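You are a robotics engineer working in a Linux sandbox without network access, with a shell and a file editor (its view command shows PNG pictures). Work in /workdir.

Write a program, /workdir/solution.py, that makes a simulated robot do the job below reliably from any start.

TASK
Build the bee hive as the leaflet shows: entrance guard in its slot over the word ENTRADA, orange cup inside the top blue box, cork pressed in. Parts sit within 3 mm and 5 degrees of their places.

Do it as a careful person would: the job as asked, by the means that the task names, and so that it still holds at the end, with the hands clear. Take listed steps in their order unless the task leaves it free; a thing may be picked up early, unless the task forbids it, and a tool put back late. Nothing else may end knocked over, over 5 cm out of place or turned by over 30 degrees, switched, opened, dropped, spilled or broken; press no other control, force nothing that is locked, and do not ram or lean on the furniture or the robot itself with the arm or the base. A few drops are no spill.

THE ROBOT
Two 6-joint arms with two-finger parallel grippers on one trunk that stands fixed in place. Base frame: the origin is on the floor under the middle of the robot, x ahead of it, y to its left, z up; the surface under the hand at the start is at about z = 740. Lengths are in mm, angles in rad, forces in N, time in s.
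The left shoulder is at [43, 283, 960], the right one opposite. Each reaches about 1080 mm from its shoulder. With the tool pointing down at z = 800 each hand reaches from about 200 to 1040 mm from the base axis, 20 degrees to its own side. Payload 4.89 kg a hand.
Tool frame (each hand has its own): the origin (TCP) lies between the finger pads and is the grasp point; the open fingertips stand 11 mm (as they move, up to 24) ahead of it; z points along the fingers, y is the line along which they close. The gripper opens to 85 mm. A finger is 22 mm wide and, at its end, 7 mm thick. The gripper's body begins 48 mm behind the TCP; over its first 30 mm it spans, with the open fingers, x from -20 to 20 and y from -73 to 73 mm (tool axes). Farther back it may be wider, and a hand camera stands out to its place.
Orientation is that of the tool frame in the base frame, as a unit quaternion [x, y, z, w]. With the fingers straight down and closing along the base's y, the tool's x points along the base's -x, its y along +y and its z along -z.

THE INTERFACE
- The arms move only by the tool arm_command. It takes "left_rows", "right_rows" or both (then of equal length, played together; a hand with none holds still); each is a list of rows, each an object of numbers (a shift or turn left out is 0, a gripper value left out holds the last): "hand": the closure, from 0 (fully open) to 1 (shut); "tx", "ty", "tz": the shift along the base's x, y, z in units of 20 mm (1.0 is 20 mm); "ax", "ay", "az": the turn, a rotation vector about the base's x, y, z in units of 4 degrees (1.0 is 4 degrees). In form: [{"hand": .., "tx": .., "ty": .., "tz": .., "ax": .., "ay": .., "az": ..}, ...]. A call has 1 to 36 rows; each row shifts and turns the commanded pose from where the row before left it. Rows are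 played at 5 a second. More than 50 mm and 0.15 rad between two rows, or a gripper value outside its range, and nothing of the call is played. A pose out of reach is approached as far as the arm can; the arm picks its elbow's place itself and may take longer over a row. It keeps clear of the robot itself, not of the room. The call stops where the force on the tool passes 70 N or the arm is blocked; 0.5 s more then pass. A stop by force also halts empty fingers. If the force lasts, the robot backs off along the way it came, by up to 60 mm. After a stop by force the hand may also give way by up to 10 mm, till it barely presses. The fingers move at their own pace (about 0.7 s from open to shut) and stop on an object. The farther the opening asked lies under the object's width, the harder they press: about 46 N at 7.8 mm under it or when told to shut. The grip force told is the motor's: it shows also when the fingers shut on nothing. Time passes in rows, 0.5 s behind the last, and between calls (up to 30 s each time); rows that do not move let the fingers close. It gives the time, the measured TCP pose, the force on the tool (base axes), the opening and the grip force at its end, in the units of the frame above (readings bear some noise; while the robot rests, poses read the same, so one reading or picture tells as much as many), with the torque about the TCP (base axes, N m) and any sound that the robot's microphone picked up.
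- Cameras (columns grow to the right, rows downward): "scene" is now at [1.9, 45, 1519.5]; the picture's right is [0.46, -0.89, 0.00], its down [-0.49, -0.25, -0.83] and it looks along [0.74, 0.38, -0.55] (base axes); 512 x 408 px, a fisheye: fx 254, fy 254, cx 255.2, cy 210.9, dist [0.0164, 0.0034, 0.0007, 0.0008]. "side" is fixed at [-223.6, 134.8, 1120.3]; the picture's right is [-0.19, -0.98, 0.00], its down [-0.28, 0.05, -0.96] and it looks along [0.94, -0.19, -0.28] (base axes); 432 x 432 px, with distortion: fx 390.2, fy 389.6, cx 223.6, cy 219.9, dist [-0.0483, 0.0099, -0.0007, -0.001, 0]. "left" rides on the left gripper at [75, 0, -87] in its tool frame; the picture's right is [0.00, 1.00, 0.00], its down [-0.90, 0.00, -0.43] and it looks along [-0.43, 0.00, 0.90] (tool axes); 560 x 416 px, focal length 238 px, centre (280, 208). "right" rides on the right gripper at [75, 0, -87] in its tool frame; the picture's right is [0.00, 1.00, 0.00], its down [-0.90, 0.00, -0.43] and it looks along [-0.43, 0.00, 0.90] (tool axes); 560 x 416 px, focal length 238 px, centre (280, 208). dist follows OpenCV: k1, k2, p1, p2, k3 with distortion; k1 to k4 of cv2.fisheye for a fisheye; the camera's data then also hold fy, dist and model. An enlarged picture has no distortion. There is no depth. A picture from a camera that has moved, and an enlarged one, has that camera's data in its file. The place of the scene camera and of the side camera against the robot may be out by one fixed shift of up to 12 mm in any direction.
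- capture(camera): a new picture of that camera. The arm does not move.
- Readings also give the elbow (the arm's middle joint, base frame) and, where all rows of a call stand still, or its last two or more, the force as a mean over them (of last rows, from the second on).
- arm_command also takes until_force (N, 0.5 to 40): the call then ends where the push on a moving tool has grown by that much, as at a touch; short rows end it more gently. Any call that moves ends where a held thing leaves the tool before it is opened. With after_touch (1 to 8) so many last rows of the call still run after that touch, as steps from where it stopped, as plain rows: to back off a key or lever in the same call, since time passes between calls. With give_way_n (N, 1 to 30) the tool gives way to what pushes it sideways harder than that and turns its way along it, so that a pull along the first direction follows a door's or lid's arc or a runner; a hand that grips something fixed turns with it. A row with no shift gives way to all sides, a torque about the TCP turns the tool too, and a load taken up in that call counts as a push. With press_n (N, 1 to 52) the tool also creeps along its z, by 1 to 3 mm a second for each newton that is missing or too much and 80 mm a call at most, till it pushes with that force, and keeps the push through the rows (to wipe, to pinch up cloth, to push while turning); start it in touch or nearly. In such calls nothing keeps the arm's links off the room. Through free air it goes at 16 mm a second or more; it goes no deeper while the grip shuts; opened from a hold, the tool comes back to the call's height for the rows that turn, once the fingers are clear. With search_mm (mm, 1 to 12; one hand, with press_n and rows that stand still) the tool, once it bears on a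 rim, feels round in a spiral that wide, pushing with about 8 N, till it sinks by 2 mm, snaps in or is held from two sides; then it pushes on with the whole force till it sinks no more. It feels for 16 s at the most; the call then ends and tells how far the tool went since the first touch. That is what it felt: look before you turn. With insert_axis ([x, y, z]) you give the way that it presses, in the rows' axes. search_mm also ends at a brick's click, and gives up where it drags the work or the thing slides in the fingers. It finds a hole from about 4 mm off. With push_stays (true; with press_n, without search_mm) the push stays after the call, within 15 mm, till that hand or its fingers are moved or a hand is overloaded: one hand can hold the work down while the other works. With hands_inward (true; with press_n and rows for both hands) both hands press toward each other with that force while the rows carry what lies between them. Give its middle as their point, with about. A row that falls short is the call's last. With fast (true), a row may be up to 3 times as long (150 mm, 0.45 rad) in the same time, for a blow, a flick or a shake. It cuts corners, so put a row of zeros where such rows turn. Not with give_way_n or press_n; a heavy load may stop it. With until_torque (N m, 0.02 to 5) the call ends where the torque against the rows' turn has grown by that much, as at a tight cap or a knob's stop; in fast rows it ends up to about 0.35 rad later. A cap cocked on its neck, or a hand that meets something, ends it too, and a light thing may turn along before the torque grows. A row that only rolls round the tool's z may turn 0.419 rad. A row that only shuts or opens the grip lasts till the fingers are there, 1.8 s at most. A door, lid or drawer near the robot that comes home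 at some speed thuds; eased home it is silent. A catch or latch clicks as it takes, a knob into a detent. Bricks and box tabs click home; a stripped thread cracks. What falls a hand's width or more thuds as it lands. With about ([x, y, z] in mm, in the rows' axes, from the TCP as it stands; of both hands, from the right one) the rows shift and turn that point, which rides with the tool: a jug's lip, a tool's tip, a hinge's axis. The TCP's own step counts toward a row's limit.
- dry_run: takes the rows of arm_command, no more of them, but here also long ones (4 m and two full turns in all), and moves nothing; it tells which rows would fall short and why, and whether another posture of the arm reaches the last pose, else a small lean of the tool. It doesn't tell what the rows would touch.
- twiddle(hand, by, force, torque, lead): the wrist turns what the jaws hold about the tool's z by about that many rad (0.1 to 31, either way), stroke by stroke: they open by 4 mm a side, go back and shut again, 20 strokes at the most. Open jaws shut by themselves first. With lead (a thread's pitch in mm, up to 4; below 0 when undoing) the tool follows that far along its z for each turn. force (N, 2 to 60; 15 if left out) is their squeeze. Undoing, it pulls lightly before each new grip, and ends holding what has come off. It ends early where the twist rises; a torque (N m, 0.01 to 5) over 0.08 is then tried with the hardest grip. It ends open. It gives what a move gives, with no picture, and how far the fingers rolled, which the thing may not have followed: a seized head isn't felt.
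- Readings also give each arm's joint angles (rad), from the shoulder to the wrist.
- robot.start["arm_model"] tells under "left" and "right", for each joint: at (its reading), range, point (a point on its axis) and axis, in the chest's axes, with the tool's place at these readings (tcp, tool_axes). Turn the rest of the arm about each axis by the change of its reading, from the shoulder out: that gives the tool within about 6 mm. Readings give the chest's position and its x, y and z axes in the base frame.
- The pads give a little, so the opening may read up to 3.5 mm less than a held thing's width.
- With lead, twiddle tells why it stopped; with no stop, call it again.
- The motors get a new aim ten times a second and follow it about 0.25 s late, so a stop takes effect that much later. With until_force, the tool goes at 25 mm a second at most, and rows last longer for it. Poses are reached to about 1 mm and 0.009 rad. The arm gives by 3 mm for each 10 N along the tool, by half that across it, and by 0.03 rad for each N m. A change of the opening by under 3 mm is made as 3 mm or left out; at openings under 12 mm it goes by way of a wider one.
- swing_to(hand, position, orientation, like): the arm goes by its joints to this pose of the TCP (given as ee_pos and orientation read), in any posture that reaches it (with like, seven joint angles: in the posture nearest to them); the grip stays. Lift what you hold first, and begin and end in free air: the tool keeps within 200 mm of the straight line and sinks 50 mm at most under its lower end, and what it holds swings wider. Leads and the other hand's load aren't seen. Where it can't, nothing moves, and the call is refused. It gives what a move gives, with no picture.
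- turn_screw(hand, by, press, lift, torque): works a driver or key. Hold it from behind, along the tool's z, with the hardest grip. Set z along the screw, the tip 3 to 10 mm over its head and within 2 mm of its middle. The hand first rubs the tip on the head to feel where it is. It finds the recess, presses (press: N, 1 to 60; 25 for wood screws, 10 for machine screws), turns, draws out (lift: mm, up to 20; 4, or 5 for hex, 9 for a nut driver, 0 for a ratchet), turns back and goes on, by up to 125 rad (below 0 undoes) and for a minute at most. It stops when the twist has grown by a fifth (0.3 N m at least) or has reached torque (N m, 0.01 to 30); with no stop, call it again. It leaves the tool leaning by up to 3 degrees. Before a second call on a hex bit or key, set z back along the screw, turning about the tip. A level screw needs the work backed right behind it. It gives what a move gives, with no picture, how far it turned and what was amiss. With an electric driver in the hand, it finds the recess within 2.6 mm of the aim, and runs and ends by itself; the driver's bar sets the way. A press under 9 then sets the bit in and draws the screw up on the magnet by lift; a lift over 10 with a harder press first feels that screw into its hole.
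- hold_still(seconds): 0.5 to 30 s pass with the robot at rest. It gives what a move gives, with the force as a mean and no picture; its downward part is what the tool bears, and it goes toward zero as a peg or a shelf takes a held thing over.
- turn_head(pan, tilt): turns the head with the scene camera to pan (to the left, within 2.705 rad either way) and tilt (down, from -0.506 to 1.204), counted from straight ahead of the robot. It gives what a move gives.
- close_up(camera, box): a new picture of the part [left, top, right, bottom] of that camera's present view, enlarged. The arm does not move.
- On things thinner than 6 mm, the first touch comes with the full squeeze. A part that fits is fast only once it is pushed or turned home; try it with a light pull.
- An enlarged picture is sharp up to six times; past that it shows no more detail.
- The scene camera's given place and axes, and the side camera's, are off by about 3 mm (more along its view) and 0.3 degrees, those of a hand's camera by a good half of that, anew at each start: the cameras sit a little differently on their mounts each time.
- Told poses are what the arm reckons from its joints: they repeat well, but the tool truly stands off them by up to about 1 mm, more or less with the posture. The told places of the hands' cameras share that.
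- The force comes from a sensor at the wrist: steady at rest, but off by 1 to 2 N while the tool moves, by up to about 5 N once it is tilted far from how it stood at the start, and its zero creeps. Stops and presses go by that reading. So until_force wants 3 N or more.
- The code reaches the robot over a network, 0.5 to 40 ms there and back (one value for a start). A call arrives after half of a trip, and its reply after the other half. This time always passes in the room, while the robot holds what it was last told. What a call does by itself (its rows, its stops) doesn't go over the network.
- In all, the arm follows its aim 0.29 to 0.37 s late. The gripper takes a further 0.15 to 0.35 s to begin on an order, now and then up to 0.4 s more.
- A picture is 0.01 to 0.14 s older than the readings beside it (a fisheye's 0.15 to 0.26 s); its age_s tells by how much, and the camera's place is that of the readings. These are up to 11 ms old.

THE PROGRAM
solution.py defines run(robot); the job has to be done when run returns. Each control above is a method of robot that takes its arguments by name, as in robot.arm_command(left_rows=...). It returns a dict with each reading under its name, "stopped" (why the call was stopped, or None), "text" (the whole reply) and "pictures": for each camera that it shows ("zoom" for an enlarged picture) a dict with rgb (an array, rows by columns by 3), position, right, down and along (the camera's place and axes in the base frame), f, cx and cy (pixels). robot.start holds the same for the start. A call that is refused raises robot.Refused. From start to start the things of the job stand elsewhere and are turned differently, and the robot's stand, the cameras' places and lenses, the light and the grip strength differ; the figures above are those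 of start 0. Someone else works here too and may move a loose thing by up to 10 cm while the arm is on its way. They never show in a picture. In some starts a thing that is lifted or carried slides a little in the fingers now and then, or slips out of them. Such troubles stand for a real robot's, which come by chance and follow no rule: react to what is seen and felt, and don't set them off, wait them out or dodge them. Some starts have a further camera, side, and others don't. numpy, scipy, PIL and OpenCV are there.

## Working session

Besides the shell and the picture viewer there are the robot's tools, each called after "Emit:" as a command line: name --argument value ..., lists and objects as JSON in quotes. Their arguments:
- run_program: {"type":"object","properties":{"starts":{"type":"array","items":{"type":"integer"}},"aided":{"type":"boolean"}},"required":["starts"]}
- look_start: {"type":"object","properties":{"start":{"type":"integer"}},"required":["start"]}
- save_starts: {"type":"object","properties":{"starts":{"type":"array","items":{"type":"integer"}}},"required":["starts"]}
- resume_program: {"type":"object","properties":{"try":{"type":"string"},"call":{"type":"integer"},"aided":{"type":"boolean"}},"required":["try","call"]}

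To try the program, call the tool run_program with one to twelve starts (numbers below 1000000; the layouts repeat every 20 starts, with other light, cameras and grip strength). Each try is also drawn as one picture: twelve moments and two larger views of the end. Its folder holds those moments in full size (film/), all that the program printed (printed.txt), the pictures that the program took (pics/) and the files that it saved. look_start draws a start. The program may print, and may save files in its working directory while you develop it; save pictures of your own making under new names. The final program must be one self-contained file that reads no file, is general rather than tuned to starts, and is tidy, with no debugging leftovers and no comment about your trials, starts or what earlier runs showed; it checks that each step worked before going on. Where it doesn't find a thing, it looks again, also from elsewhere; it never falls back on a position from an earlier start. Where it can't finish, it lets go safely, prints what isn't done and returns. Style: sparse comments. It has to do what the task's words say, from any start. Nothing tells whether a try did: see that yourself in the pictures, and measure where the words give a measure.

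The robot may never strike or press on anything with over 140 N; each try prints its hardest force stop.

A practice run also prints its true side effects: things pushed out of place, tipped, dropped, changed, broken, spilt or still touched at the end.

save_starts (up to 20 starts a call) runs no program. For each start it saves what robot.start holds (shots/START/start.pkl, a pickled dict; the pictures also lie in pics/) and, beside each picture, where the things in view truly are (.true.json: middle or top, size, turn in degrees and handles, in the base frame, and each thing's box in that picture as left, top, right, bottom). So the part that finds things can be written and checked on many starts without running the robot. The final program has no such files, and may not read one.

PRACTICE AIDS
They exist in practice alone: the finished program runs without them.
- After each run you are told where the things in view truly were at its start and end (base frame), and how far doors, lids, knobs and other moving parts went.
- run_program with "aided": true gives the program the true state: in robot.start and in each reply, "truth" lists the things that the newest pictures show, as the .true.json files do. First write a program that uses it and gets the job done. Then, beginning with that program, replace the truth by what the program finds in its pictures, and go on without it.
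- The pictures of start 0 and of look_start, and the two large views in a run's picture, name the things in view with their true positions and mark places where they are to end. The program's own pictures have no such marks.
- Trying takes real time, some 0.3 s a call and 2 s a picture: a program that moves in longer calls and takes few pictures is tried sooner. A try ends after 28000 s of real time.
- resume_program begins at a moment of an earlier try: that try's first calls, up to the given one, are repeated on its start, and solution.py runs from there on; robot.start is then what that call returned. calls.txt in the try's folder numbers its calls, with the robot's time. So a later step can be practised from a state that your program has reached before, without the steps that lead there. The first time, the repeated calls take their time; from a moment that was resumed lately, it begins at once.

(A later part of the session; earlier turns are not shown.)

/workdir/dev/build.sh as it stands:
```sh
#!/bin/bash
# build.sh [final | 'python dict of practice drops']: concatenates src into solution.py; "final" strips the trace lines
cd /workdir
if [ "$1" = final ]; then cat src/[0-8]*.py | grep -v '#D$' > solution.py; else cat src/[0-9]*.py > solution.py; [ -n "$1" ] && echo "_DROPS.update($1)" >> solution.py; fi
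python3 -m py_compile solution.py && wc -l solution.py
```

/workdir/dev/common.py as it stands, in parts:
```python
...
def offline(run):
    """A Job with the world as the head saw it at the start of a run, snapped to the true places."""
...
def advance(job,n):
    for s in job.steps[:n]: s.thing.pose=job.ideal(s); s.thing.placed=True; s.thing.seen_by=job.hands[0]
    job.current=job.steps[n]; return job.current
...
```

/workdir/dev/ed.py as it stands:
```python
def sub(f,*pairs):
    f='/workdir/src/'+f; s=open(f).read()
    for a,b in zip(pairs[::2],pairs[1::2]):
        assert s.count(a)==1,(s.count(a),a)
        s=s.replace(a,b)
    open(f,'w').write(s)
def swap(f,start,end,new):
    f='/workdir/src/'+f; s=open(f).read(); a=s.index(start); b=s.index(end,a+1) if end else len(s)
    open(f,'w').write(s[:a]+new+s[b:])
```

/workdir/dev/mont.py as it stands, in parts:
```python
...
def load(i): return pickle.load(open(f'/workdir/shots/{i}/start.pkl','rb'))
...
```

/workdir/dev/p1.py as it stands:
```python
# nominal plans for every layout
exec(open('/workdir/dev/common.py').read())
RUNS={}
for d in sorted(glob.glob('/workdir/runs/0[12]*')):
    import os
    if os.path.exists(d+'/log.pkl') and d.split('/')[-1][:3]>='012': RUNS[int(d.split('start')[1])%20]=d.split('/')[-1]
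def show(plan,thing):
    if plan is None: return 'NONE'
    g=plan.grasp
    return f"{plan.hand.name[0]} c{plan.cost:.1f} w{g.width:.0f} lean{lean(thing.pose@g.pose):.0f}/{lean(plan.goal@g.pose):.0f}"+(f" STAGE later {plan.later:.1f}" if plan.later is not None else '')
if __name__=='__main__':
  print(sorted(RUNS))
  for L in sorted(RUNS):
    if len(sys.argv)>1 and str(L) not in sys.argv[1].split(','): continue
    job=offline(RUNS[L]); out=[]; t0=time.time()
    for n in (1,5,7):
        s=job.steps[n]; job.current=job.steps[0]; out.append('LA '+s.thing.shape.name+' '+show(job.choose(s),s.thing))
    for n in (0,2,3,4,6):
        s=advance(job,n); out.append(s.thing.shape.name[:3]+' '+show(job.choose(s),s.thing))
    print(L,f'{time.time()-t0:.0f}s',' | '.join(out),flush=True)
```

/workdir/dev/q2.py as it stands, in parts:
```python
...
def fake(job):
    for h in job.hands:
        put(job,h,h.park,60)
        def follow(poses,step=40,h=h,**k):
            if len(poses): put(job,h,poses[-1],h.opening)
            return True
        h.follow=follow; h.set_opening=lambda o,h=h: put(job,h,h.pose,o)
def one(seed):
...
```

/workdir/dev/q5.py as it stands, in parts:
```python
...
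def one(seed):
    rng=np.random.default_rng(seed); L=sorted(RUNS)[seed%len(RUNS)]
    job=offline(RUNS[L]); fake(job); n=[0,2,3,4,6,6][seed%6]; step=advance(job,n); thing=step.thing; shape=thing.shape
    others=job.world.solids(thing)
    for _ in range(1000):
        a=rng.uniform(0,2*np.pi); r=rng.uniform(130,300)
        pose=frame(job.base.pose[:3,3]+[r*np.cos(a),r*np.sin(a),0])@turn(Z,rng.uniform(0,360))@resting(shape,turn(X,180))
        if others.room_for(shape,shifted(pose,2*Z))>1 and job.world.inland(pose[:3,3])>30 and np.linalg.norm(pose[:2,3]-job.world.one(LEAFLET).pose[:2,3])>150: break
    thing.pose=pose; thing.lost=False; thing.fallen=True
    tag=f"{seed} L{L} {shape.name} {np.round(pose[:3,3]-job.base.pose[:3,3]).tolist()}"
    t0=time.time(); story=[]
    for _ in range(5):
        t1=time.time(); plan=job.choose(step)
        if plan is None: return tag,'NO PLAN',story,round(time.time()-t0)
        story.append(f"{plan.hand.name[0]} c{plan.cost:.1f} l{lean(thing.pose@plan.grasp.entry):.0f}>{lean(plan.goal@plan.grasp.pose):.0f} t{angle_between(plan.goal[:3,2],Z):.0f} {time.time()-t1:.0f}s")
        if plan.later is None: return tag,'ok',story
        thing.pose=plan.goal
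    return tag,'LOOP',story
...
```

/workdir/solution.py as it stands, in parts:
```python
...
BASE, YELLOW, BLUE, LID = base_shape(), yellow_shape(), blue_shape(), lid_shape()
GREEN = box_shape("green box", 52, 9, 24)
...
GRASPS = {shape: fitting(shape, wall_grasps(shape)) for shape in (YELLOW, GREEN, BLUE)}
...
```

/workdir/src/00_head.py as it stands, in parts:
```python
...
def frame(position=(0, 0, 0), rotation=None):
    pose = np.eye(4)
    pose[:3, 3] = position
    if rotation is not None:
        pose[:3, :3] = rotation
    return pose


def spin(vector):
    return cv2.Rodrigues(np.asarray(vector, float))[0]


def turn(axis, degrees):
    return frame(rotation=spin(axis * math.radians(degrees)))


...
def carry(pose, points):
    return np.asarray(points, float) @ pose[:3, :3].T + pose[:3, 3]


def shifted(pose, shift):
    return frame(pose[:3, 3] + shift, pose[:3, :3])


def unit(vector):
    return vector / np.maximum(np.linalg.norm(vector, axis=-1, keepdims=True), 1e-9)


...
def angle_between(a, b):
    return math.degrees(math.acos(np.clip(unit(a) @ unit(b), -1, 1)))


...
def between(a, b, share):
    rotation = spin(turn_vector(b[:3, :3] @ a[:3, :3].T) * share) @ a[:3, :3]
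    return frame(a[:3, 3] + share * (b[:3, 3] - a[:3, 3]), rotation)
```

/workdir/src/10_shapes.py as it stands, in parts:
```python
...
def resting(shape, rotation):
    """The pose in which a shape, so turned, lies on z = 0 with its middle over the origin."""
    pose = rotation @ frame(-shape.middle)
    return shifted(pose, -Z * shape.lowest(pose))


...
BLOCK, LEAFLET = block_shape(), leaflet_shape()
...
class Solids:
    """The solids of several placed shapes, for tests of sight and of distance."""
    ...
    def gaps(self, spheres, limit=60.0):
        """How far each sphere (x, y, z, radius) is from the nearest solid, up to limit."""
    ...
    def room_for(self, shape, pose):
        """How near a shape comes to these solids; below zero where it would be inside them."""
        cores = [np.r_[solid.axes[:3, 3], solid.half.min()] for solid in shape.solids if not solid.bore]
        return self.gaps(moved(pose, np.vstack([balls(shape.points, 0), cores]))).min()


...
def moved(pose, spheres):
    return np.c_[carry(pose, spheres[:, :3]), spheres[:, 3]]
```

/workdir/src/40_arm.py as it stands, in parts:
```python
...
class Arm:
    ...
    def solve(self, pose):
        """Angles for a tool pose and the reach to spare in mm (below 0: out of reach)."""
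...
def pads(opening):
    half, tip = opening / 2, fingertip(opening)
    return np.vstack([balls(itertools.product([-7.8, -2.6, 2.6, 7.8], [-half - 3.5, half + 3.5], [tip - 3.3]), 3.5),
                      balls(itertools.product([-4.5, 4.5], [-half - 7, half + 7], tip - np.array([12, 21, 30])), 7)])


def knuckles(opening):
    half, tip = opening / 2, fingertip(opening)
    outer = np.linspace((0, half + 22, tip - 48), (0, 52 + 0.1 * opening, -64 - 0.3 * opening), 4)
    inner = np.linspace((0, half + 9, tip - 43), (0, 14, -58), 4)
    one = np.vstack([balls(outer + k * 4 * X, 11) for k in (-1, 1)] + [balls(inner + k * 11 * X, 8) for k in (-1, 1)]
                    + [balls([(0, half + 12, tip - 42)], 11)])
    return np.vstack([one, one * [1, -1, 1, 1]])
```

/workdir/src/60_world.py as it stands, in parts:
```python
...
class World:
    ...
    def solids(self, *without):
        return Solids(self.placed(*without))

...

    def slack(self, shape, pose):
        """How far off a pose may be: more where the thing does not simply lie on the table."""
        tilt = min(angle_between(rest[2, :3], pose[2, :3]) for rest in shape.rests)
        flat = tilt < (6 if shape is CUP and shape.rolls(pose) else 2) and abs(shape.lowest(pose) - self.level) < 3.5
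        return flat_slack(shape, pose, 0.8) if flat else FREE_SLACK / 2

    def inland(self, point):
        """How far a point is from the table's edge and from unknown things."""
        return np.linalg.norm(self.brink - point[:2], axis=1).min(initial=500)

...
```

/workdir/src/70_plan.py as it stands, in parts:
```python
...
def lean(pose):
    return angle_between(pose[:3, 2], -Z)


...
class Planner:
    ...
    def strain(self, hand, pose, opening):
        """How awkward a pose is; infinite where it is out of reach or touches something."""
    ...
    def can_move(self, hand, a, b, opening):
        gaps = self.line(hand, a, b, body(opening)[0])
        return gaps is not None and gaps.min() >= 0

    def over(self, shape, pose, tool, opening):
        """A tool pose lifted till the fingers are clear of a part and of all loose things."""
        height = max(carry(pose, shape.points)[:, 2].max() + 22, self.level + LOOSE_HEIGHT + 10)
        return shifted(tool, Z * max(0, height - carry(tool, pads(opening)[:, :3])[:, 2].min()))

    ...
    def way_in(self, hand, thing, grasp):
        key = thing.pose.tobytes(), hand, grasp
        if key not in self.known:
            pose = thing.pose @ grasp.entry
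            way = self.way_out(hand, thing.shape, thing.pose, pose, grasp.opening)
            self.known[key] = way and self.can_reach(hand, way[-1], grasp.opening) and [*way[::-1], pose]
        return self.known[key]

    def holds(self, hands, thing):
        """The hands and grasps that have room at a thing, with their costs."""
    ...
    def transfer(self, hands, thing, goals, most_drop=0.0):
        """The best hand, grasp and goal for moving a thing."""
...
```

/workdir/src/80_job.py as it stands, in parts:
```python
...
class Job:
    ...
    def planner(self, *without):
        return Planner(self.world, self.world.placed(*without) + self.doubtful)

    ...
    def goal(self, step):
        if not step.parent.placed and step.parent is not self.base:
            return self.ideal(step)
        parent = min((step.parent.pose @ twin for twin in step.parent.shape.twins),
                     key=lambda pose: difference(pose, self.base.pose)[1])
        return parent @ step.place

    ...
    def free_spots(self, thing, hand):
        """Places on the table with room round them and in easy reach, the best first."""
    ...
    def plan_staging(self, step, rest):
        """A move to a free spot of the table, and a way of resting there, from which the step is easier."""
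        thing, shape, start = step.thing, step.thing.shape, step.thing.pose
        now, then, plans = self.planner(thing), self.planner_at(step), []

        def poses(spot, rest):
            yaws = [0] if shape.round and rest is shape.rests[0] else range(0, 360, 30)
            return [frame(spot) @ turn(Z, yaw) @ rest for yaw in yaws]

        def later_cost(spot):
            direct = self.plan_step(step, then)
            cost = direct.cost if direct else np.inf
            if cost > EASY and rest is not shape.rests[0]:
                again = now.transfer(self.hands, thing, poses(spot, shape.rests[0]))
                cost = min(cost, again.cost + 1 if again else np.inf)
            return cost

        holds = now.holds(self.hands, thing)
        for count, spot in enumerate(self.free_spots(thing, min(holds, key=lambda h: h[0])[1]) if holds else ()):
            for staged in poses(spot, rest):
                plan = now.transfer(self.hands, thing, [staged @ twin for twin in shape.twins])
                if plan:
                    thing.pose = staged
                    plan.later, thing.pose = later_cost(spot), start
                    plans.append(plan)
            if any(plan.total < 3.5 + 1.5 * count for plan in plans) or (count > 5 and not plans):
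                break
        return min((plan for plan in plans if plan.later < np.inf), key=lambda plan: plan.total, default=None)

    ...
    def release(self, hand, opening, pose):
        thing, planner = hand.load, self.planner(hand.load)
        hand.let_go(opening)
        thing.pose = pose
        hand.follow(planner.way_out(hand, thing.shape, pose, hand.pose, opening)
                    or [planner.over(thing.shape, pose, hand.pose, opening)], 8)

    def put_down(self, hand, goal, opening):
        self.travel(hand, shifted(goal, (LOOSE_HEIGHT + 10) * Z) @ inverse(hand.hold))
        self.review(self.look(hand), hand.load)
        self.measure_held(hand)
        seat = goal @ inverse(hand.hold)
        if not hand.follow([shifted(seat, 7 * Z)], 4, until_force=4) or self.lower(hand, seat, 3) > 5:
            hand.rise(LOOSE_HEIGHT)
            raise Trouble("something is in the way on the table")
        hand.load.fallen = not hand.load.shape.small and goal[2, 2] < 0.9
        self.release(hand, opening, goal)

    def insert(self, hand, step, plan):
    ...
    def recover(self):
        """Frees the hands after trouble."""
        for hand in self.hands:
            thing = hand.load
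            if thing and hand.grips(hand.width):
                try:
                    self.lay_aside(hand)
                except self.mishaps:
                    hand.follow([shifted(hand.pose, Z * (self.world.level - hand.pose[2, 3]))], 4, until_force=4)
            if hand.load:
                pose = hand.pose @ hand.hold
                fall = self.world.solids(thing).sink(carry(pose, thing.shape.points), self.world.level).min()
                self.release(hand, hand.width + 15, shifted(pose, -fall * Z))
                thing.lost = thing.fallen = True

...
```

```bash
cd /workdir && dev/build.sh && cat > dev/q6.py <<'E'
exec(open('/workdir/dev/q2.py').read().split("def one(")[0])
seed=int(sys.argv[1])
rng=np.random.default_rng(seed); L=sorted(RUNS)[seed%len(RUNS)]
job=offline(RUNS[L]); fake(job); n=[0,2,3,4,6,6][seed%6]; step=advance(job,n); thing=step.thing; shape=thing.shape
others=job.world.solids(thing)
for _ in range(1000):
    a=rng.uniform(0,2*np.pi); r=rng.uniform(130,300)
    pose=frame(job.base.pose[:3,3]+[r*np.cos(a),r*np.sin(a),0])@turn(Z,rng.uniform(0,360))@resting(shape,turn(X,180))
    if others.room_for(shape,shifted(pose,2*Z))>1 and job.world.inland(pose[:3,3])>30 and np.linalg.norm(pose[:2,3]-job.world.one(LEAFLET).pose[:2,3])>150: break
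thing.pose=pose; thing.lost=False; thing.fallen=True
now=job.planner(thing); holds=now.holds(job.hands,thing)
print(shape.name,pose[:3,3],[(round(c,1),h.name,round(lean(pose@g.entry))) for c,h,g in holds])
for c,h,g in holds: print('way_in',bool(now.way_in(h,thing,g)))
spots=job.free_spots(thing,min(holds,key=lambda h:h[0])[1])
for rest in shape.sides:
    best=[]
    for spot in spots[:4]:
        for yaw in range(0,360,30):
            for c,h,g in holds:
                for tw in shape.twins:
                    p=frame(spot)@turn(Z,yaw)@rest@tw@g.pose
                    best.append((now.strain(h,p,g.opening),lean(p),h.arm.solve(p)[1]))
    best=np.array(best); print(round(angle_between(rest[:3,2],Z)),best[:,0].min(),best[:,1].min(),(best[:,0]<np.inf).sum())
    st=job.plan_staging(step,rest); print(st and (st.cost,st.later))
E
python dev/q6.py 2; python dev/q6.py 3
```

```text
2479 solution.py
blue box [500.20284773 -10.25535041 782.        ] [(np.float64(1.6), 'left', 25), (np.float64(2.3), 'left', 25), (np.float64(2.1), 'left', 25), (np.float64(1.9), 'left', 25), (np.float64(1.9), 'right', 25), (np.float64(2.3), 'right', 25), (np.float64(1.5), 'right', 25)]
way_in True
way_in True
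way_in True
way_in True
way_in True
way_in True
way_in True
90 inf 90.0 0
None
90 inf 68.0 0
None
90 inf 68.0 0
None
100 inf 80.73483561842008 0
None
100 2.7760585971920113 57.99999999999999 161
None
100 2.7760585971920113 58.00000000000001 161
None
blue box [ 772.52245499 -109.97249019  782.        ] [(np.float64(2.0), 'left', 25), (np.float64(1.8), 'left', 25), (np.float64(1.7), 'right', 25), (np.float64(1.8), 'right', 25)]
way_in True
way_in True
way_in True
way_in True
90 inf 90.0 0
None
90 inf 68.0 0
None
90 inf 68.0 0
None
100 inf 80.73483561842008 0
None
100 2.759682910848642 58.00000000000001 105
None
100 2.759682910848642 58.00000000000001 105
None
```

```bash
cd /workdir && cat >> dev/q6.py <<'E'
rest=shape.sides[4]
n=0
for spot in spots[:2]:
  for yaw in range(0,360,30):
    staged=frame(spot)@turn(Z,yaw)@rest
    plan=now.transfer(job.hands,thing,[staged@t for t in shape.twins])
    fin=[(h,g,t) for c,h,g in holds for t in shape.twins if now.strain(h,staged@t@g.pose,g.opening)<np.inf]
    if fin:
        h,g,t=fin[0]; end=staged@t
        part, fingers = Solids([(shape, end)]), np.vstack([pads(g.opening), knuckles(g.opening)])
        out=[]
        for back in (0,12,24,40):
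            near=end@g.pose@frame(-back*Z); over=now.over(shape,end,near,g.opening)
            passed = np.vstack([moved(between(near, over, share), fingers) for share in np.linspace(0.05, 1, 20)])
            out.append((round(part.gaps(passed,5).min(),1),now.can_move(h,near,over,g.opening),now.can_move(h,end@g.pose,near,g.opening)))
        print(yaw,plan and plan.cost,len(fin),out)
    if plan:
        start=thing.pose; thing.pose=staged
        print('  holds then',[(round(c,1),round(lean(staged@g.pose))) for c,h,g in now.holds(job.hands,thing)])
        again=now.transfer(job.hands,thing,[frame(spot)@turn(Z,y) for y in range(0,360,30)])
        print('  again',again and again.cost); thing.pose=start
E
python dev/q6.py 2 | tail -32
```

```text
  again None
210 4.757625041997827 4 [(np.float64(-1.2), np.True_, np.True_), (np.float64(5.0), np.True_, np.True_), (np.float64(5.0), np.True_, np.True_), (np.float64(5.0), np.True_, np.True_)]
  holds then [(np.float64(4.6), 58), (np.float64(3.6), 58)]
  again None
240 4.686662377807242 6 [(np.float64(-1.2), np.True_, np.True_), (np.float64(5.0), np.True_, np.True_), (np.float64(5.0), np.True_, np.True_), (np.float64(5.0), np.True_, np.True_)]
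  holds then [(np.float64(3.8), 58), (np.float64(3.6), 58), (np.float64(4.1), 58)]
  again None
270 4.471492446371391 7 [(np.float64(-1.2), np.True_, np.True_), (np.float64(5.0), np.True_, np.True_), (np.float64(5.0), np.True_, np.True_), (np.float64(5.0), np.True_, np.True_)]
  holds then [(np.float64(3.6), 58), (np.float64(3.6), 58), (np.float64(4.3), 58), (np.float64(4.1), 58)]
  again None
300 4.4875477750084976 7 [(np.float64(-1.2), np.True_, np.True_), (np.float64(5.0), np.True_, np.True_), (np.float64(5.0), np.True_, np.True_), (np.float64(5.0), np.True_, np.True_)]
  holds then [(np.float64(3.6), 58), (np.float64(3.8), 58), (np.float64(4.1), 58), (np.float64(4.0), 58)]
  again None
330 4.483190851991493 5 [(np.float64(-1.2), np.True_, np.True_), (np.float64(5.0), np.True_, np.True_), (np.float64(5.0), np.True_, np.True_), (np.float64(5.0), np.True_, np.True_)]
  holds then [(np.float64(3.6), 58), (np.float64(3.8), 58), (np.float64(3.9), 58)]
  again None
180 None 2 [(np.float64(-1.2), np.True_, np.True_), (np.float64(5.0), False, np.True_), (np.float64(5.0), False, False), (np.float64(5.0), False, False)]
210 4.330454606154609 3 [(np.float64(-1.2), np.True_, np.True_), (np.float64(5.0), np.True_, np.True_), (np.float64(5.0), np.True_, np.True_), (np.float64(5.0), np.True_, np.True_)]
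  holds then [(np.float64(3.8), 58), (np.float64(3.5), 58)]
  again None
240 4.394938575851029 3 [(np.float64(-1.2), np.True_, np.True_), (np.float64(5.0), np.True_, np.True_), (np.float64(5.0), np.True_, np.True_), (np.float64(5.0), np.True_, np.True_)]
  holds then [(np.float64(3.7), 58), (np.float64(3.6), 58)]
  again None
270 7.970682533329248 3 [(np.float64(-1.2), np.True_, np.True_), (np.float64(5.0), np.True_, np.True_), (np.float64(5.0), np.True_, np.True_), (np.float64(5.0), np.True_, np.True_)]
  holds then [(np.float64(7.0), 58), (np.float64(7.0), 58)]
  again None
300 16.661491494933763 3 [(np.float64(-1.2), np.True_, np.True_), (np.float64(5.0), np.True_, np.True_), (np.float64(5.0), np.True_, np.True_), (np.float64(5.0), np.True_, np.True_)]
  holds then [(np.float64(15.3), 58), (np.float64(15.5), 58)]
  again None
330 10.441070091397723 1 [(np.float64(-1.2), np.True_, np.True_), (np.float64(5.0), np.True_, np.True_), (np.float64(5.0), np.True_, np.True_), (np.float64(5.0), np.True_, np.True_)]
  holds then [(np.float64(7.3), 58)]
  again None
```

```bash
cd /workdir && grep -n -E "plan|FLIP|TROUBLE|grip|lower" runs/031_start1004/trace.txt | head -50; cat > /tmp/a.py <<'E'
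exec(open('/workdir/solution.py').read())
for s in (YELLOW,GREEN,BLUE):
    print(s.name,len(GRASPS[s]),sorted({round(lean(g.pose)) for g in GRASPS[s]}))
E
python /tmp/a.py
```

```text
26:c29 36s plan guard [left cost 0.3 later 2.4339448259984846 drop 0.0 place lean 0 cam 60 at [771.0, 261.0, 741.0]] from [764.0, 235.0, 740.0] lean 0
32:c37 36s grip 40.00 17.10 [-0.2, -0.1, 0.2]
37:c45 37s lower [-0.37, 0.23, -1.37] [-0.3, -0.5, 0.9] [0.08, -0.05, 0.01]
43:c50 38s plan cup [right cost 1.0 later None drop 0.0 place lean 0 cam -135 at [836.0, -141.0, 894.0]] from [705.0, 153.0, 740.0] lean 0
49:c54 38s plan cork [right cost 0.9 later None drop 0.0 place lean 0 cam -150 at [836.0, -141.0, 937.0]] from [662.0, -167.0, 739.0] lean 0
50:c54 39s plan yellow box [right cost 6.8 later 0 drop 0.0 place lean 54 cam 105 at [697.0, -476.0, 802.0]] from [917.0, 35.0, 739.0] lean 36
53:c61 40s grip 16.80 37.10 [-0.6, -2.9, 1.1]
56:c70 40s lower [0.09, 0.01, -1.09] [-1.5, 1.1, 0.3] [-0.15, -0.26, -0.14]
57:c72 40s plan yellow box [right cost 4.7 later 0 drop 0.0 place lean 40 cam -180 at [704.0, -501.0, 792.0]] from [697.0, -476.0, 802.0] lean 50
62:c81 40s grip 34.00 36.60 [1.5, -1.5, -0.4]
63:c82 40s TROUBLE yellow box it has left the fingers
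88:c110 99s FLIPPED yellow box
89:c110 104s plan yellow box [right cost 4.9 later 3.516181728379302 drop 0.0 place lean 50 cam -150 at [682.0, -514.0, 802.0]] from [728.0, -529.0, 791.0] lean 40
94:c117 104s grip 34.00 36.80 [-0.8, 0.9, 2.8]
99:c126 105s lower [0.15, -0.67, 2.12] [-1.5, -1.0, -0.3] [0.12, -0.04, 0.03]
100:c128 108s plan yellow box [right cost 3.5 later 0.09369257445608939 drop 0.0 place lean 36 cam 150 at [704.0, -501.0, 740.0]] from [682.0, -514.0, 802.0] lean 54
103:c137 109s grip 16.80 36.80 [1.6, 2.8, 0.2]
106:c146 109s lower [0.13, -0.47, -0.3] [0.8, -1.8, -1.1] [0.31, 0.11, 0.07]
107:c148 109s plan yellow box [right cost 0.1 later None drop 0.0 place lean 0 cam -180 at [836.0, -141.0, 764.0]] from [704.0, -501.0, 740.0] lean 0
111:c158 109s grip 16.80 37.20 [-0.7, -0.5, 0.7]
114:c167 110s lower [0.26, 0.12, -0.13] [-0.5, 0.4, -0.3] [0.01, -0.1, -0.04]
117:c170 110s plan guard [right cost 2.4 later None drop 13.0 place lean 10 cam 180 at [771.0, -141.0, 776.0]] from [771.0, 261.0, 741.0] lean 28
122:c180 111s grip 40.00 17.30 [-1.7, -0.5, 0.2]
129:c192 112s plan green box [right cost 0.1 later None drop 0.0 place lean 0 cam 180 at [836.0, -141.0, 809.0]] from [908.0, -283.0, 738.0] lean 0
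135:c202 112s grip 16.80 36.60 [-0.7, 0.0, 0.1]
138:c210 112s lower [-0.28, 0.06, -0.46] [0.6, -0.5, 0.6] [0.09, -0.13, -0.05]
141:c213 113s plan blue box [right cost 5.9 later 0 drop 0.0 place lean 54 cam -135 at [719.0, -396.0, 802.0]] from [734.0, -284.0, 739.0] lean 36
144:c221 113s grip 16.80 36.50 [0.5, -1.8, 0.8]
147:c230 114s lower [-0.2, -0.94, -2.15] [1.5, 1.8, 0.1] [-0.18, 0.15, 0.03]
148:c232 114s plan blue box [right cost 5.1 later 0 drop 0.0 place lean 30 cam -180 at [734.0, -381.0, 782.0]] from [719.0, -396.0, 802.0] lean 60
155:c242 114s plan blue box [right cost 5.1 later 0 drop 0.0 place lean 30 cam -180 at [734.0, -381.0, 782.0]] from [721.0, -394.0, 801.0] lean 60
161:c245 127s FLIPPED blue box
162:c245 134s plan blue box [right cost 5.0 later 3.496824705633494 drop 0.0 place lean 60 cam 150 at [656.0, -310.0, 802.0]] from [789.0, -327.0, 781.0] lean 29
164:c254 147s plan blue box [right cost 4.9 later 3.496824705633494 drop 0.0 place lean 60 cam 150 at [656.0, -310.0, 802.0]] from [788.0, -329.0, 781.0] lean 28
166:c260 161s plan blue box [right cost 4.9 later 3.496824705633494 drop 0.0 place lean 60 cam 150 at [656.0, -310.0, 802.0]] from [788.0, -329.0, 781.0] lean 28
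168:c266 166s TROUBLE blue box it could not be taken
169:c266 174s plan blue box [right cost 4.9 later 3.496824705633494 drop 0.0 place lean 60 cam 150 at [656.0, -310.0, 802.0]] from [788.0, -329.0, 781.0] lean 29
171:c272 187s plan blue box [right cost 5.0 later 3.496824705633494 drop 0.0 place lean 60 cam 150 at [656.0, -310.0, 802.0]] from [788.0, -328.0, 781.0] lean 29
173:c275 193s plan blue box [right cost 0.1 later None drop 0.0 place lean 0 cam -180 at [835.0, -141.0, 854.0]] from [788.0, -328.0, 732.0] lean 0
178:c284 206s plan blue box [right cost 5.0 later 3.502013230122638 drop 0.0 place lean 60 cam 150 at [656.0, -310.0, 802.0]] from [788.0, -328.0, 781.0] lean 30
180:c288 211s plan blue box [right cost 0.1 later None drop 0.0 place lean 0 cam -180 at [835.0, -141.0, 854.0]] from [788.0, -328.0, 732.0] lean 1
184:c292 217s TROUBLE blue box it could not be taken
185:c292 224s plan blue box [right cost 5.0 later 3.502013230122638 drop 0.0 place lean 60 cam 150 at [656.0, -310.0, 802.0]] from [788.0, -328.0, 781.0] lean 30
187:c299 237s plan blue box [right cost 4.9 later 3.502013230122638 drop 0.0 place lean 60 cam 150 at [656.0, -310.0, 802.0]] from [788.0, -329.0, 782.0] lean 28
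189:c305 250s plan blue box [right cost 5.0 later 3.502013230122638 drop 0.0 place lean 60 cam 150 at [656.0, -310.0, 802.0]] from [787.0, -328.0, 781.0] lean 29
191:c308 255s plan blue box [right cost 0.1 later None drop 0.0 place lean 0 cam -180 at [835.0, -141.0, 854.0]] from [788.0, -328.0, 732.0] lean 1
196:c317 269s plan blue box [right cost 5.0 later 3.505470168626849 drop 0.0 place lean 60 cam 150 at [656.0, -310.0, 802.0]] from [788.0, -328.0, 781.0] lean 30
198:c324 275s TROUBLE blue box it could not be taken
199:c324 282s plan blue box [right cost 5.1 later 3.505470168626849 drop 0.0 place lean 60 cam 150 at [656.0, -310.0, 802.0]] from [789.0, -328.0, 782.0] lean 31
201:c330 297s plan blue box [right cost 5.1 later 3.505470168626849 drop 0.0 place lean 60 cam 150 at [656.0, -310.0, 802.0]] from [789.0, -328.0, 781.0] lean 31
yellow box 56 [0, 12, 24, 36]
green box 56 [0, 12, 24, 36]
blue box 56 [0, 12, 24, 36]
```

```bash
cd /workdir && cat > /tmp/e.py <<'E'
exec(open('/workdir/dev/ed.py').read())
sub('80_job.py',"""                    thing.pose = staged
                    plan.later, thing.pose""","""                    thing.pose = self.world.settled(shape, staged)
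                    plan.later, thing.pose""")
sub('60_world.py',"""    def slack(self, shape, pose):""","""    def settled(self, shape, pose):
        \"\"\"How a part lies after it is let go; a box that is set on an edge tips onto its wall.\"\"\"
        if shape.small or pose[2, 2] > -0.1:
            return pose
        back = frame(rotation=spin(unit(np.cross(pose[:3, 2], Z)) * -math.asin(pose[2, 2])))
        return frame(np.r_[carry(pose, shape.middle)[:2], self.level]) @ resting(shape, back @ frame(rotation=pose[:3, :3]))

    def slack(self, shape, pose):""")
E
python /tmp/e.py && dev/build.sh && timeout 550 python dev/q5.py 0 22
```

```text
2486 solution.py
{'guard': 364, 'cup': 144, 'cork': 384, 'lid': 4, 'yellow box': 36, 'green box': 48, 'blue box': 4}
0 L0 yellow box [-228.0, -153.0, 52.0] ok ['l c5.1 l40>50 t90 6s', 'l c3.6 l54>36 t0 5s', 'l c0.2 l0>0 t0 0s']
1 L1 green box [-291.0, -22.0, 52.0] ok ['r c4.4 l40>50 t90 18s', 'r c3.5 l54>36 t0 4s', 'r c0.2 l0>0 t0 0s']
2 L2 blue box [-281.0, -20.0, 42.0] LOOP ['l c4.4 l25>58 t100 14s', 'l c6.4 l55>58 t100 15s', 'l c6.4 l55>58 t100 15s', 'l c6.4 l55>58 t100 16s', 'l c6.4 l55>58 t100 16s']
3 L3 blue box [-60.0, -170.0, 42.0] LOOP ['r c4.5 l25>58 t100 14s', 'r c6.4 l55>58 t100 14s', 'r c6.4 l55>58 t100 14s', 'r c6.4 l55>58 t100 15s', 'r c6.4 l55>58 t100 16s']
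4 L4 lid [51.0, -151.0, 40.0] ok ['r c6.3 l58>0 t90 19s', 'r c3.4 l40>50 t0 0s']
5 L5 lid [91.0, -252.0, 40.0] ok ['r c12.2 l58>0 t90 34s', 'r c3.5 l40>50 t0 0s']
6 L6 yellow box [-85.0, -165.0, 52.0] ok ['r c4.4 l40>50 t90 10s', 'r c3.5 l54>36 t0 0s']
7 L7 green box [-282.0, -99.0, 52.0] ok ['r c4.7 l40>50 t90 12s', 'r c3.7 l54>36 t0 5s', 'r c0.2 l0>0 t0 0s']
8 L8 blue box [65.0, 149.0, 42.0] LOOP ['l c4.3 l25>58 t100 6s', 'l c6.3 l55>58 t100 11s', 'l c6.3 l55>58 t100 9s', 'l c6.3 l55>58 t100 9s', 'l c6.3 l55>58 t100 9s']
9 L9 blue box [40.0, -179.0, 42.0] LOOP ['r c4.4 l25>58 t100 8s', 'r c6.5 l55>58 t100 9s', 'r c6.5 l55>58 t100 8s', 'r c6.5 l55>58 t100 8s', 'r c6.5 l55>58 t100 8s']
10 L10 lid [128.0, 175.0, 40.0] NO PLAN [] 0
11 L11 lid [148.0, 155.0, 40.0] NO PLAN [] 0
12 L12 yellow box [81.0, 171.0, 52.0] ok ['r c5.3 l40>50 t90 9s', 'r c3.5 l54>36 t0 5s', 'r c0.1 l0>0 t0 0s']
13 L13 green box [84.0, -198.0, 52.0] ok ['r c4.6 l40>50 t90 9s', 'r c3.6 l54>36 t0 5s', 'r c0.1 l0>0 t0 0s']
14 L14 blue box [93.0, -167.0, 42.0] LOOP ['r c4.4 l25>58 t100 12s', 'r c6.4 l55>58 t100 12s', 'r c6.4 l55>58 t100 12s', 'r c6.4 l55>58 t100 12s', 'r c6.4 l55>58 t100 12s']
15 L15 blue box [-95.0, -251.0, 42.0] LOOP ['r c4.4 l25>58 t100 19s', 'r c6.4 l55>58 t100 20s', 'r c6.5 l55>58 t100 20s', 'r c6.5 l55>58 t100 20s', 'r c6.5 l55>58 t100 19s']
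16 L16 lid [-186.0, -83.0, 40.0] ok ['r c6.2 l58>0 t90 20s', 'r c3.5 l40>50 t0 0s']
17 L17 lid [89.0, -130.0, 40.0] NO PLAN [] 0
18 L18 yellow box [132.0, 127.0, 52.0] ok ['l c4.6 l40>50 t90 4s', 'l c3.6 l54>36 t0 3s', 'l c0.2 l0>0 t0 0s']
19 L19 green box [43.0, -217.0, 52.0] ok ['r c5.7 l30>60 t90 3s', 'r c3.7 l54>36 t0 4s', 'r c0.0 l0>0 t0 0s']
20 L0 blue box [-39.0, 205.0, 42.0] LOOP ['l c4.4 l25>58 t100 9s', 'l c6.3 l55>58 t100 9s', 'l c6.3 l55>58 t100 9s', 'l c6.3 l55>58 t100 9s', 'l c6.3 l55>58 t100 9s']
21 L1 blue box [-73.0, -146.0, 42.0] LOOP ['r c4.4 l25>58 t100 17s', 'r c6.4 l55>58 t100 20s', 'r c6.4 l55>58 t100 19s', 'r c6.4 l55>58 t100 19s', 'r c6.4 l55>58 t100 19s']
```

```bash
cd /workdir && cat > /tmp/e.py <<'E'
exec(open('/workdir/dev/ed.py').read())
sub('80_job.py',"""        hand.load.fallen = not hand.load.shape.small and goal[2, 2] < 0.9
        self.release(hand, opening, goal)
""","""        thing = hand.load
        self.release(hand, opening, goal)
        thing.pose, thing.fallen = self.world.settled(thing.shape, goal), not thing.shape.small and goal[2, 2] < 0.9
""")
sub('60_world.py',"if shape.small or pose[2, 2] > -0.1:","if shape.small or not -0.25 < pose[2, 2] < -0.1:")
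E
python /tmp/e.py && sed -i 's/thing.pose=plan.goal$/thing.pose=job.world.settled(shape,plan.goal)/' dev/q5.py && dev/build.sh && timeout 300 python dev/q5.py 2 4 && dev/build.sh '{"flip":["green box","lid"]}'
```

```text
2487 solution.py
{'guard': 364, 'cup': 144, 'cork': 384, 'lid': 4, 'yellow box': 36, 'green box': 48, 'blue box': 4}
2 L2 blue box [-281.0, -20.0, 42.0] ok ['l c4.4 l25>58 t100 12s', 'l c3.5 l54>36 t0 5s', 'l c0.1 l0>0 t0 0s']
3 L3 blue box [-60.0, -170.0, 42.0] ok ['r c4.5 l25>58 t100 14s', 'r c3.5 l54>36 t0 5s', 'l c0.3 l0>0 t0 0s']
2488 solution.py
```

Emit:
run_program --starts '[1003,1004,1006]' --aided true

```text
start 1003: the program ran to its end; ended at 948 s after 355 calls; force stops 0; side effects: none; picture: runs/032_start1003/film.png
truly, at the start (base frame, mm): entrance guard middle [679.0, 442.0, 753.0], turned 19.0 degrees; brood box middle [898.0, 226.0, 766.0], turned -14.0 degrees; upper brood box middle [934.0, -90.0, 766.0], turned 13.0 degrees; honey super middle [737.0, 253.0, 761.0], turned -173.0 degrees; honey super middle [749.0, -188.0, 761.0], turned 1.0 degrees; feeder cup middle [677.0, 386.0, 753.0], turned 27.0 degrees; hive lid middle [895.0, -364.0, 760.0], turned 165.0 degrees; vent cork middle [658.0, 91.0, 754.0], turned -8.0 degrees
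truly, at the end (base frame, mm): entrance guard middle [761.0, 59.0, 799.0], turned -90.0 degrees; brood box middle [830.0, 59.0, 791.0], turned -90.0 degrees; upper brood box middle [834.0, 59.0, 836.0], turned -90.0 degrees; honey super middle [834.0, 60.0, 911.0], turned -90.0 degrees; honey super middle [834.0, 59.0, 876.0], turned 90.0 degrees; feeder cup middle [834.0, 61.0, 908.0], turned -33.0 degrees; hive lid middle [740.0, -168.0, 804.0], turned -30.0 degrees; vent cork middle [658.0, 91.0, 754.0], turned -8.0 degrees
yellow box: in its place
guard: in its place
green box: it has left the fingers
green box: in its place
blue box: in its place
blue box: in its place
cup: in its place
lid: no way to take it
lid: no way to take it
lid: no way to take it
lid: no way to take it
lid: no way to take it
lid: no way to take it
lid: no way to take it
Stopped: the lid could not be put in its place
Not done: lid, cork

start 1004: the program ran to its end; ended at 3996 s after 921 calls; force stops 0; side effects: hive lid on the floor; picture: runs/032_start1004/film.png
truly, at the start (base frame, mm): entrance guard middle [781.0, 224.0, 753.0], turned 58.0 degrees; brood box middle [912.0, 34.0, 766.0], turned -91.0 degrees; upper brood box middle [907.0, -284.0, 766.0], turned 167.0 degrees; honey super middle [717.0, -1.0, 761.0], turned 10.0 degrees; honey super middle [734.0, -284.0, 761.0], turned -109.0 degrees; feeder cup middle [705.0, 152.0, 753.0], turned 66.0 degrees; hive lid middle [946.0, -482.0, 760.0], turned -26.0 degrees; vent cork middle [661.0, -167.0, 754.0], turned -6.0 degrees; feeder bottle middle [880.0, -745.0, 822.0], turned 180.0 degrees
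truly, at the end (base frame, mm): entrance guard middle [762.0, -141.0, 799.0], turned -90.0 degrees; brood box middle [831.0, -140.0, 791.0], turned -90.0 degrees; upper brood box middle [834.0, -140.0, 836.0], turned 90.0 degrees; honey super middle [834.0, -141.0, 911.0], turned -90.0 degrees; honey super middle [835.0, -140.0, 876.0], turned -90.0 degrees; feeder cup middle [834.0, -142.0, 908.0], turned 81.0 degrees; hive lid middle [427.0, -506.0, 20.0], turned -56.0 degrees; vent cork middle [661.0, -167.0, 754.0], turned -6.0 degrees
yellow box: in its place
guard: in its place
green box: in its place
blue box: in its place
blue box: in its place
cup: in its place
lid: no way to take it
lid: no way to take it
lid: it cannot be made out in the fingers
lid: it is nowhere to be seen
lid: no way to take it
lid: it is nowhere to be seen
lid: it is nowhere to be seen
lid: it is nowhere to be seen
Stopped: the lid could not be put in its place
Not done: lid, cork

start 1006: the program ran to its end; ended at 918 s after 379 calls; force stops 0; side effects: none; picture: runs/032_start1006/film.png
truly, at the start (base frame, mm): entrance guard middle [606.0, 227.0, 753.0], turned -96.0 degrees; brood box middle [825.0, 81.0, 766.0], turned -79.0 degrees; upper brood box middle [800.0, -254.0, 766.0], turned -79.0 degrees; honey super middle [643.0, 69.0, 761.0], turned -95.0 degrees; honey super middle [606.0, -419.0, 761.0], turned 178.0 degrees; feeder cup middle [637.0, 304.0, 753.0], turned -61.0 degrees; hive lid middle [833.0, -428.0, 760.0], turned -171.0 degrees; vent cork middle [884.0, 222.0, 754.0], turned -120.0 degrees; parts block middle [785.0, 205.0, 748.0], turned -90.0 degrees; feeder bottle middle [780.0, -695.0, 822.0], turned -180.0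 degrees; leaflet middle [1024.0, -90.0, 873.0], turned -90.0 degrees
truly, at the end (base frame, mm): entrance guard middle [663.0, -90.0, 799.0], turned -90.0 degrees; brood box middle [732.0, -90.0, 791.0], turned -90.0 degrees; upper brood box middle [736.0, -90.0, 836.0], turned 90.0 degrees; honey super middle [735.0, -90.0, 876.0], turned -90.0 degrees; honey super middle [735.0, -90.0, 911.0], turned -90.0 degrees; feeder cup middle [735.0, -90.0, 908.0], turned -107.0 degrees; hive lid middle [736.0, -90.0, 945.0], turned 90.0 degrees; vent cork middle [736.0, -90.0, 951.0], turned -151.0 degrees
yellow box: in its place
guard: in its place
green box: stopped on the way
green box: in its place
blue box: in its place
blue box: in its place
cup: in its place
lid: no way to take it
lid: it cannot be made out in the fingers
lid: in its place
cork: in its place
```

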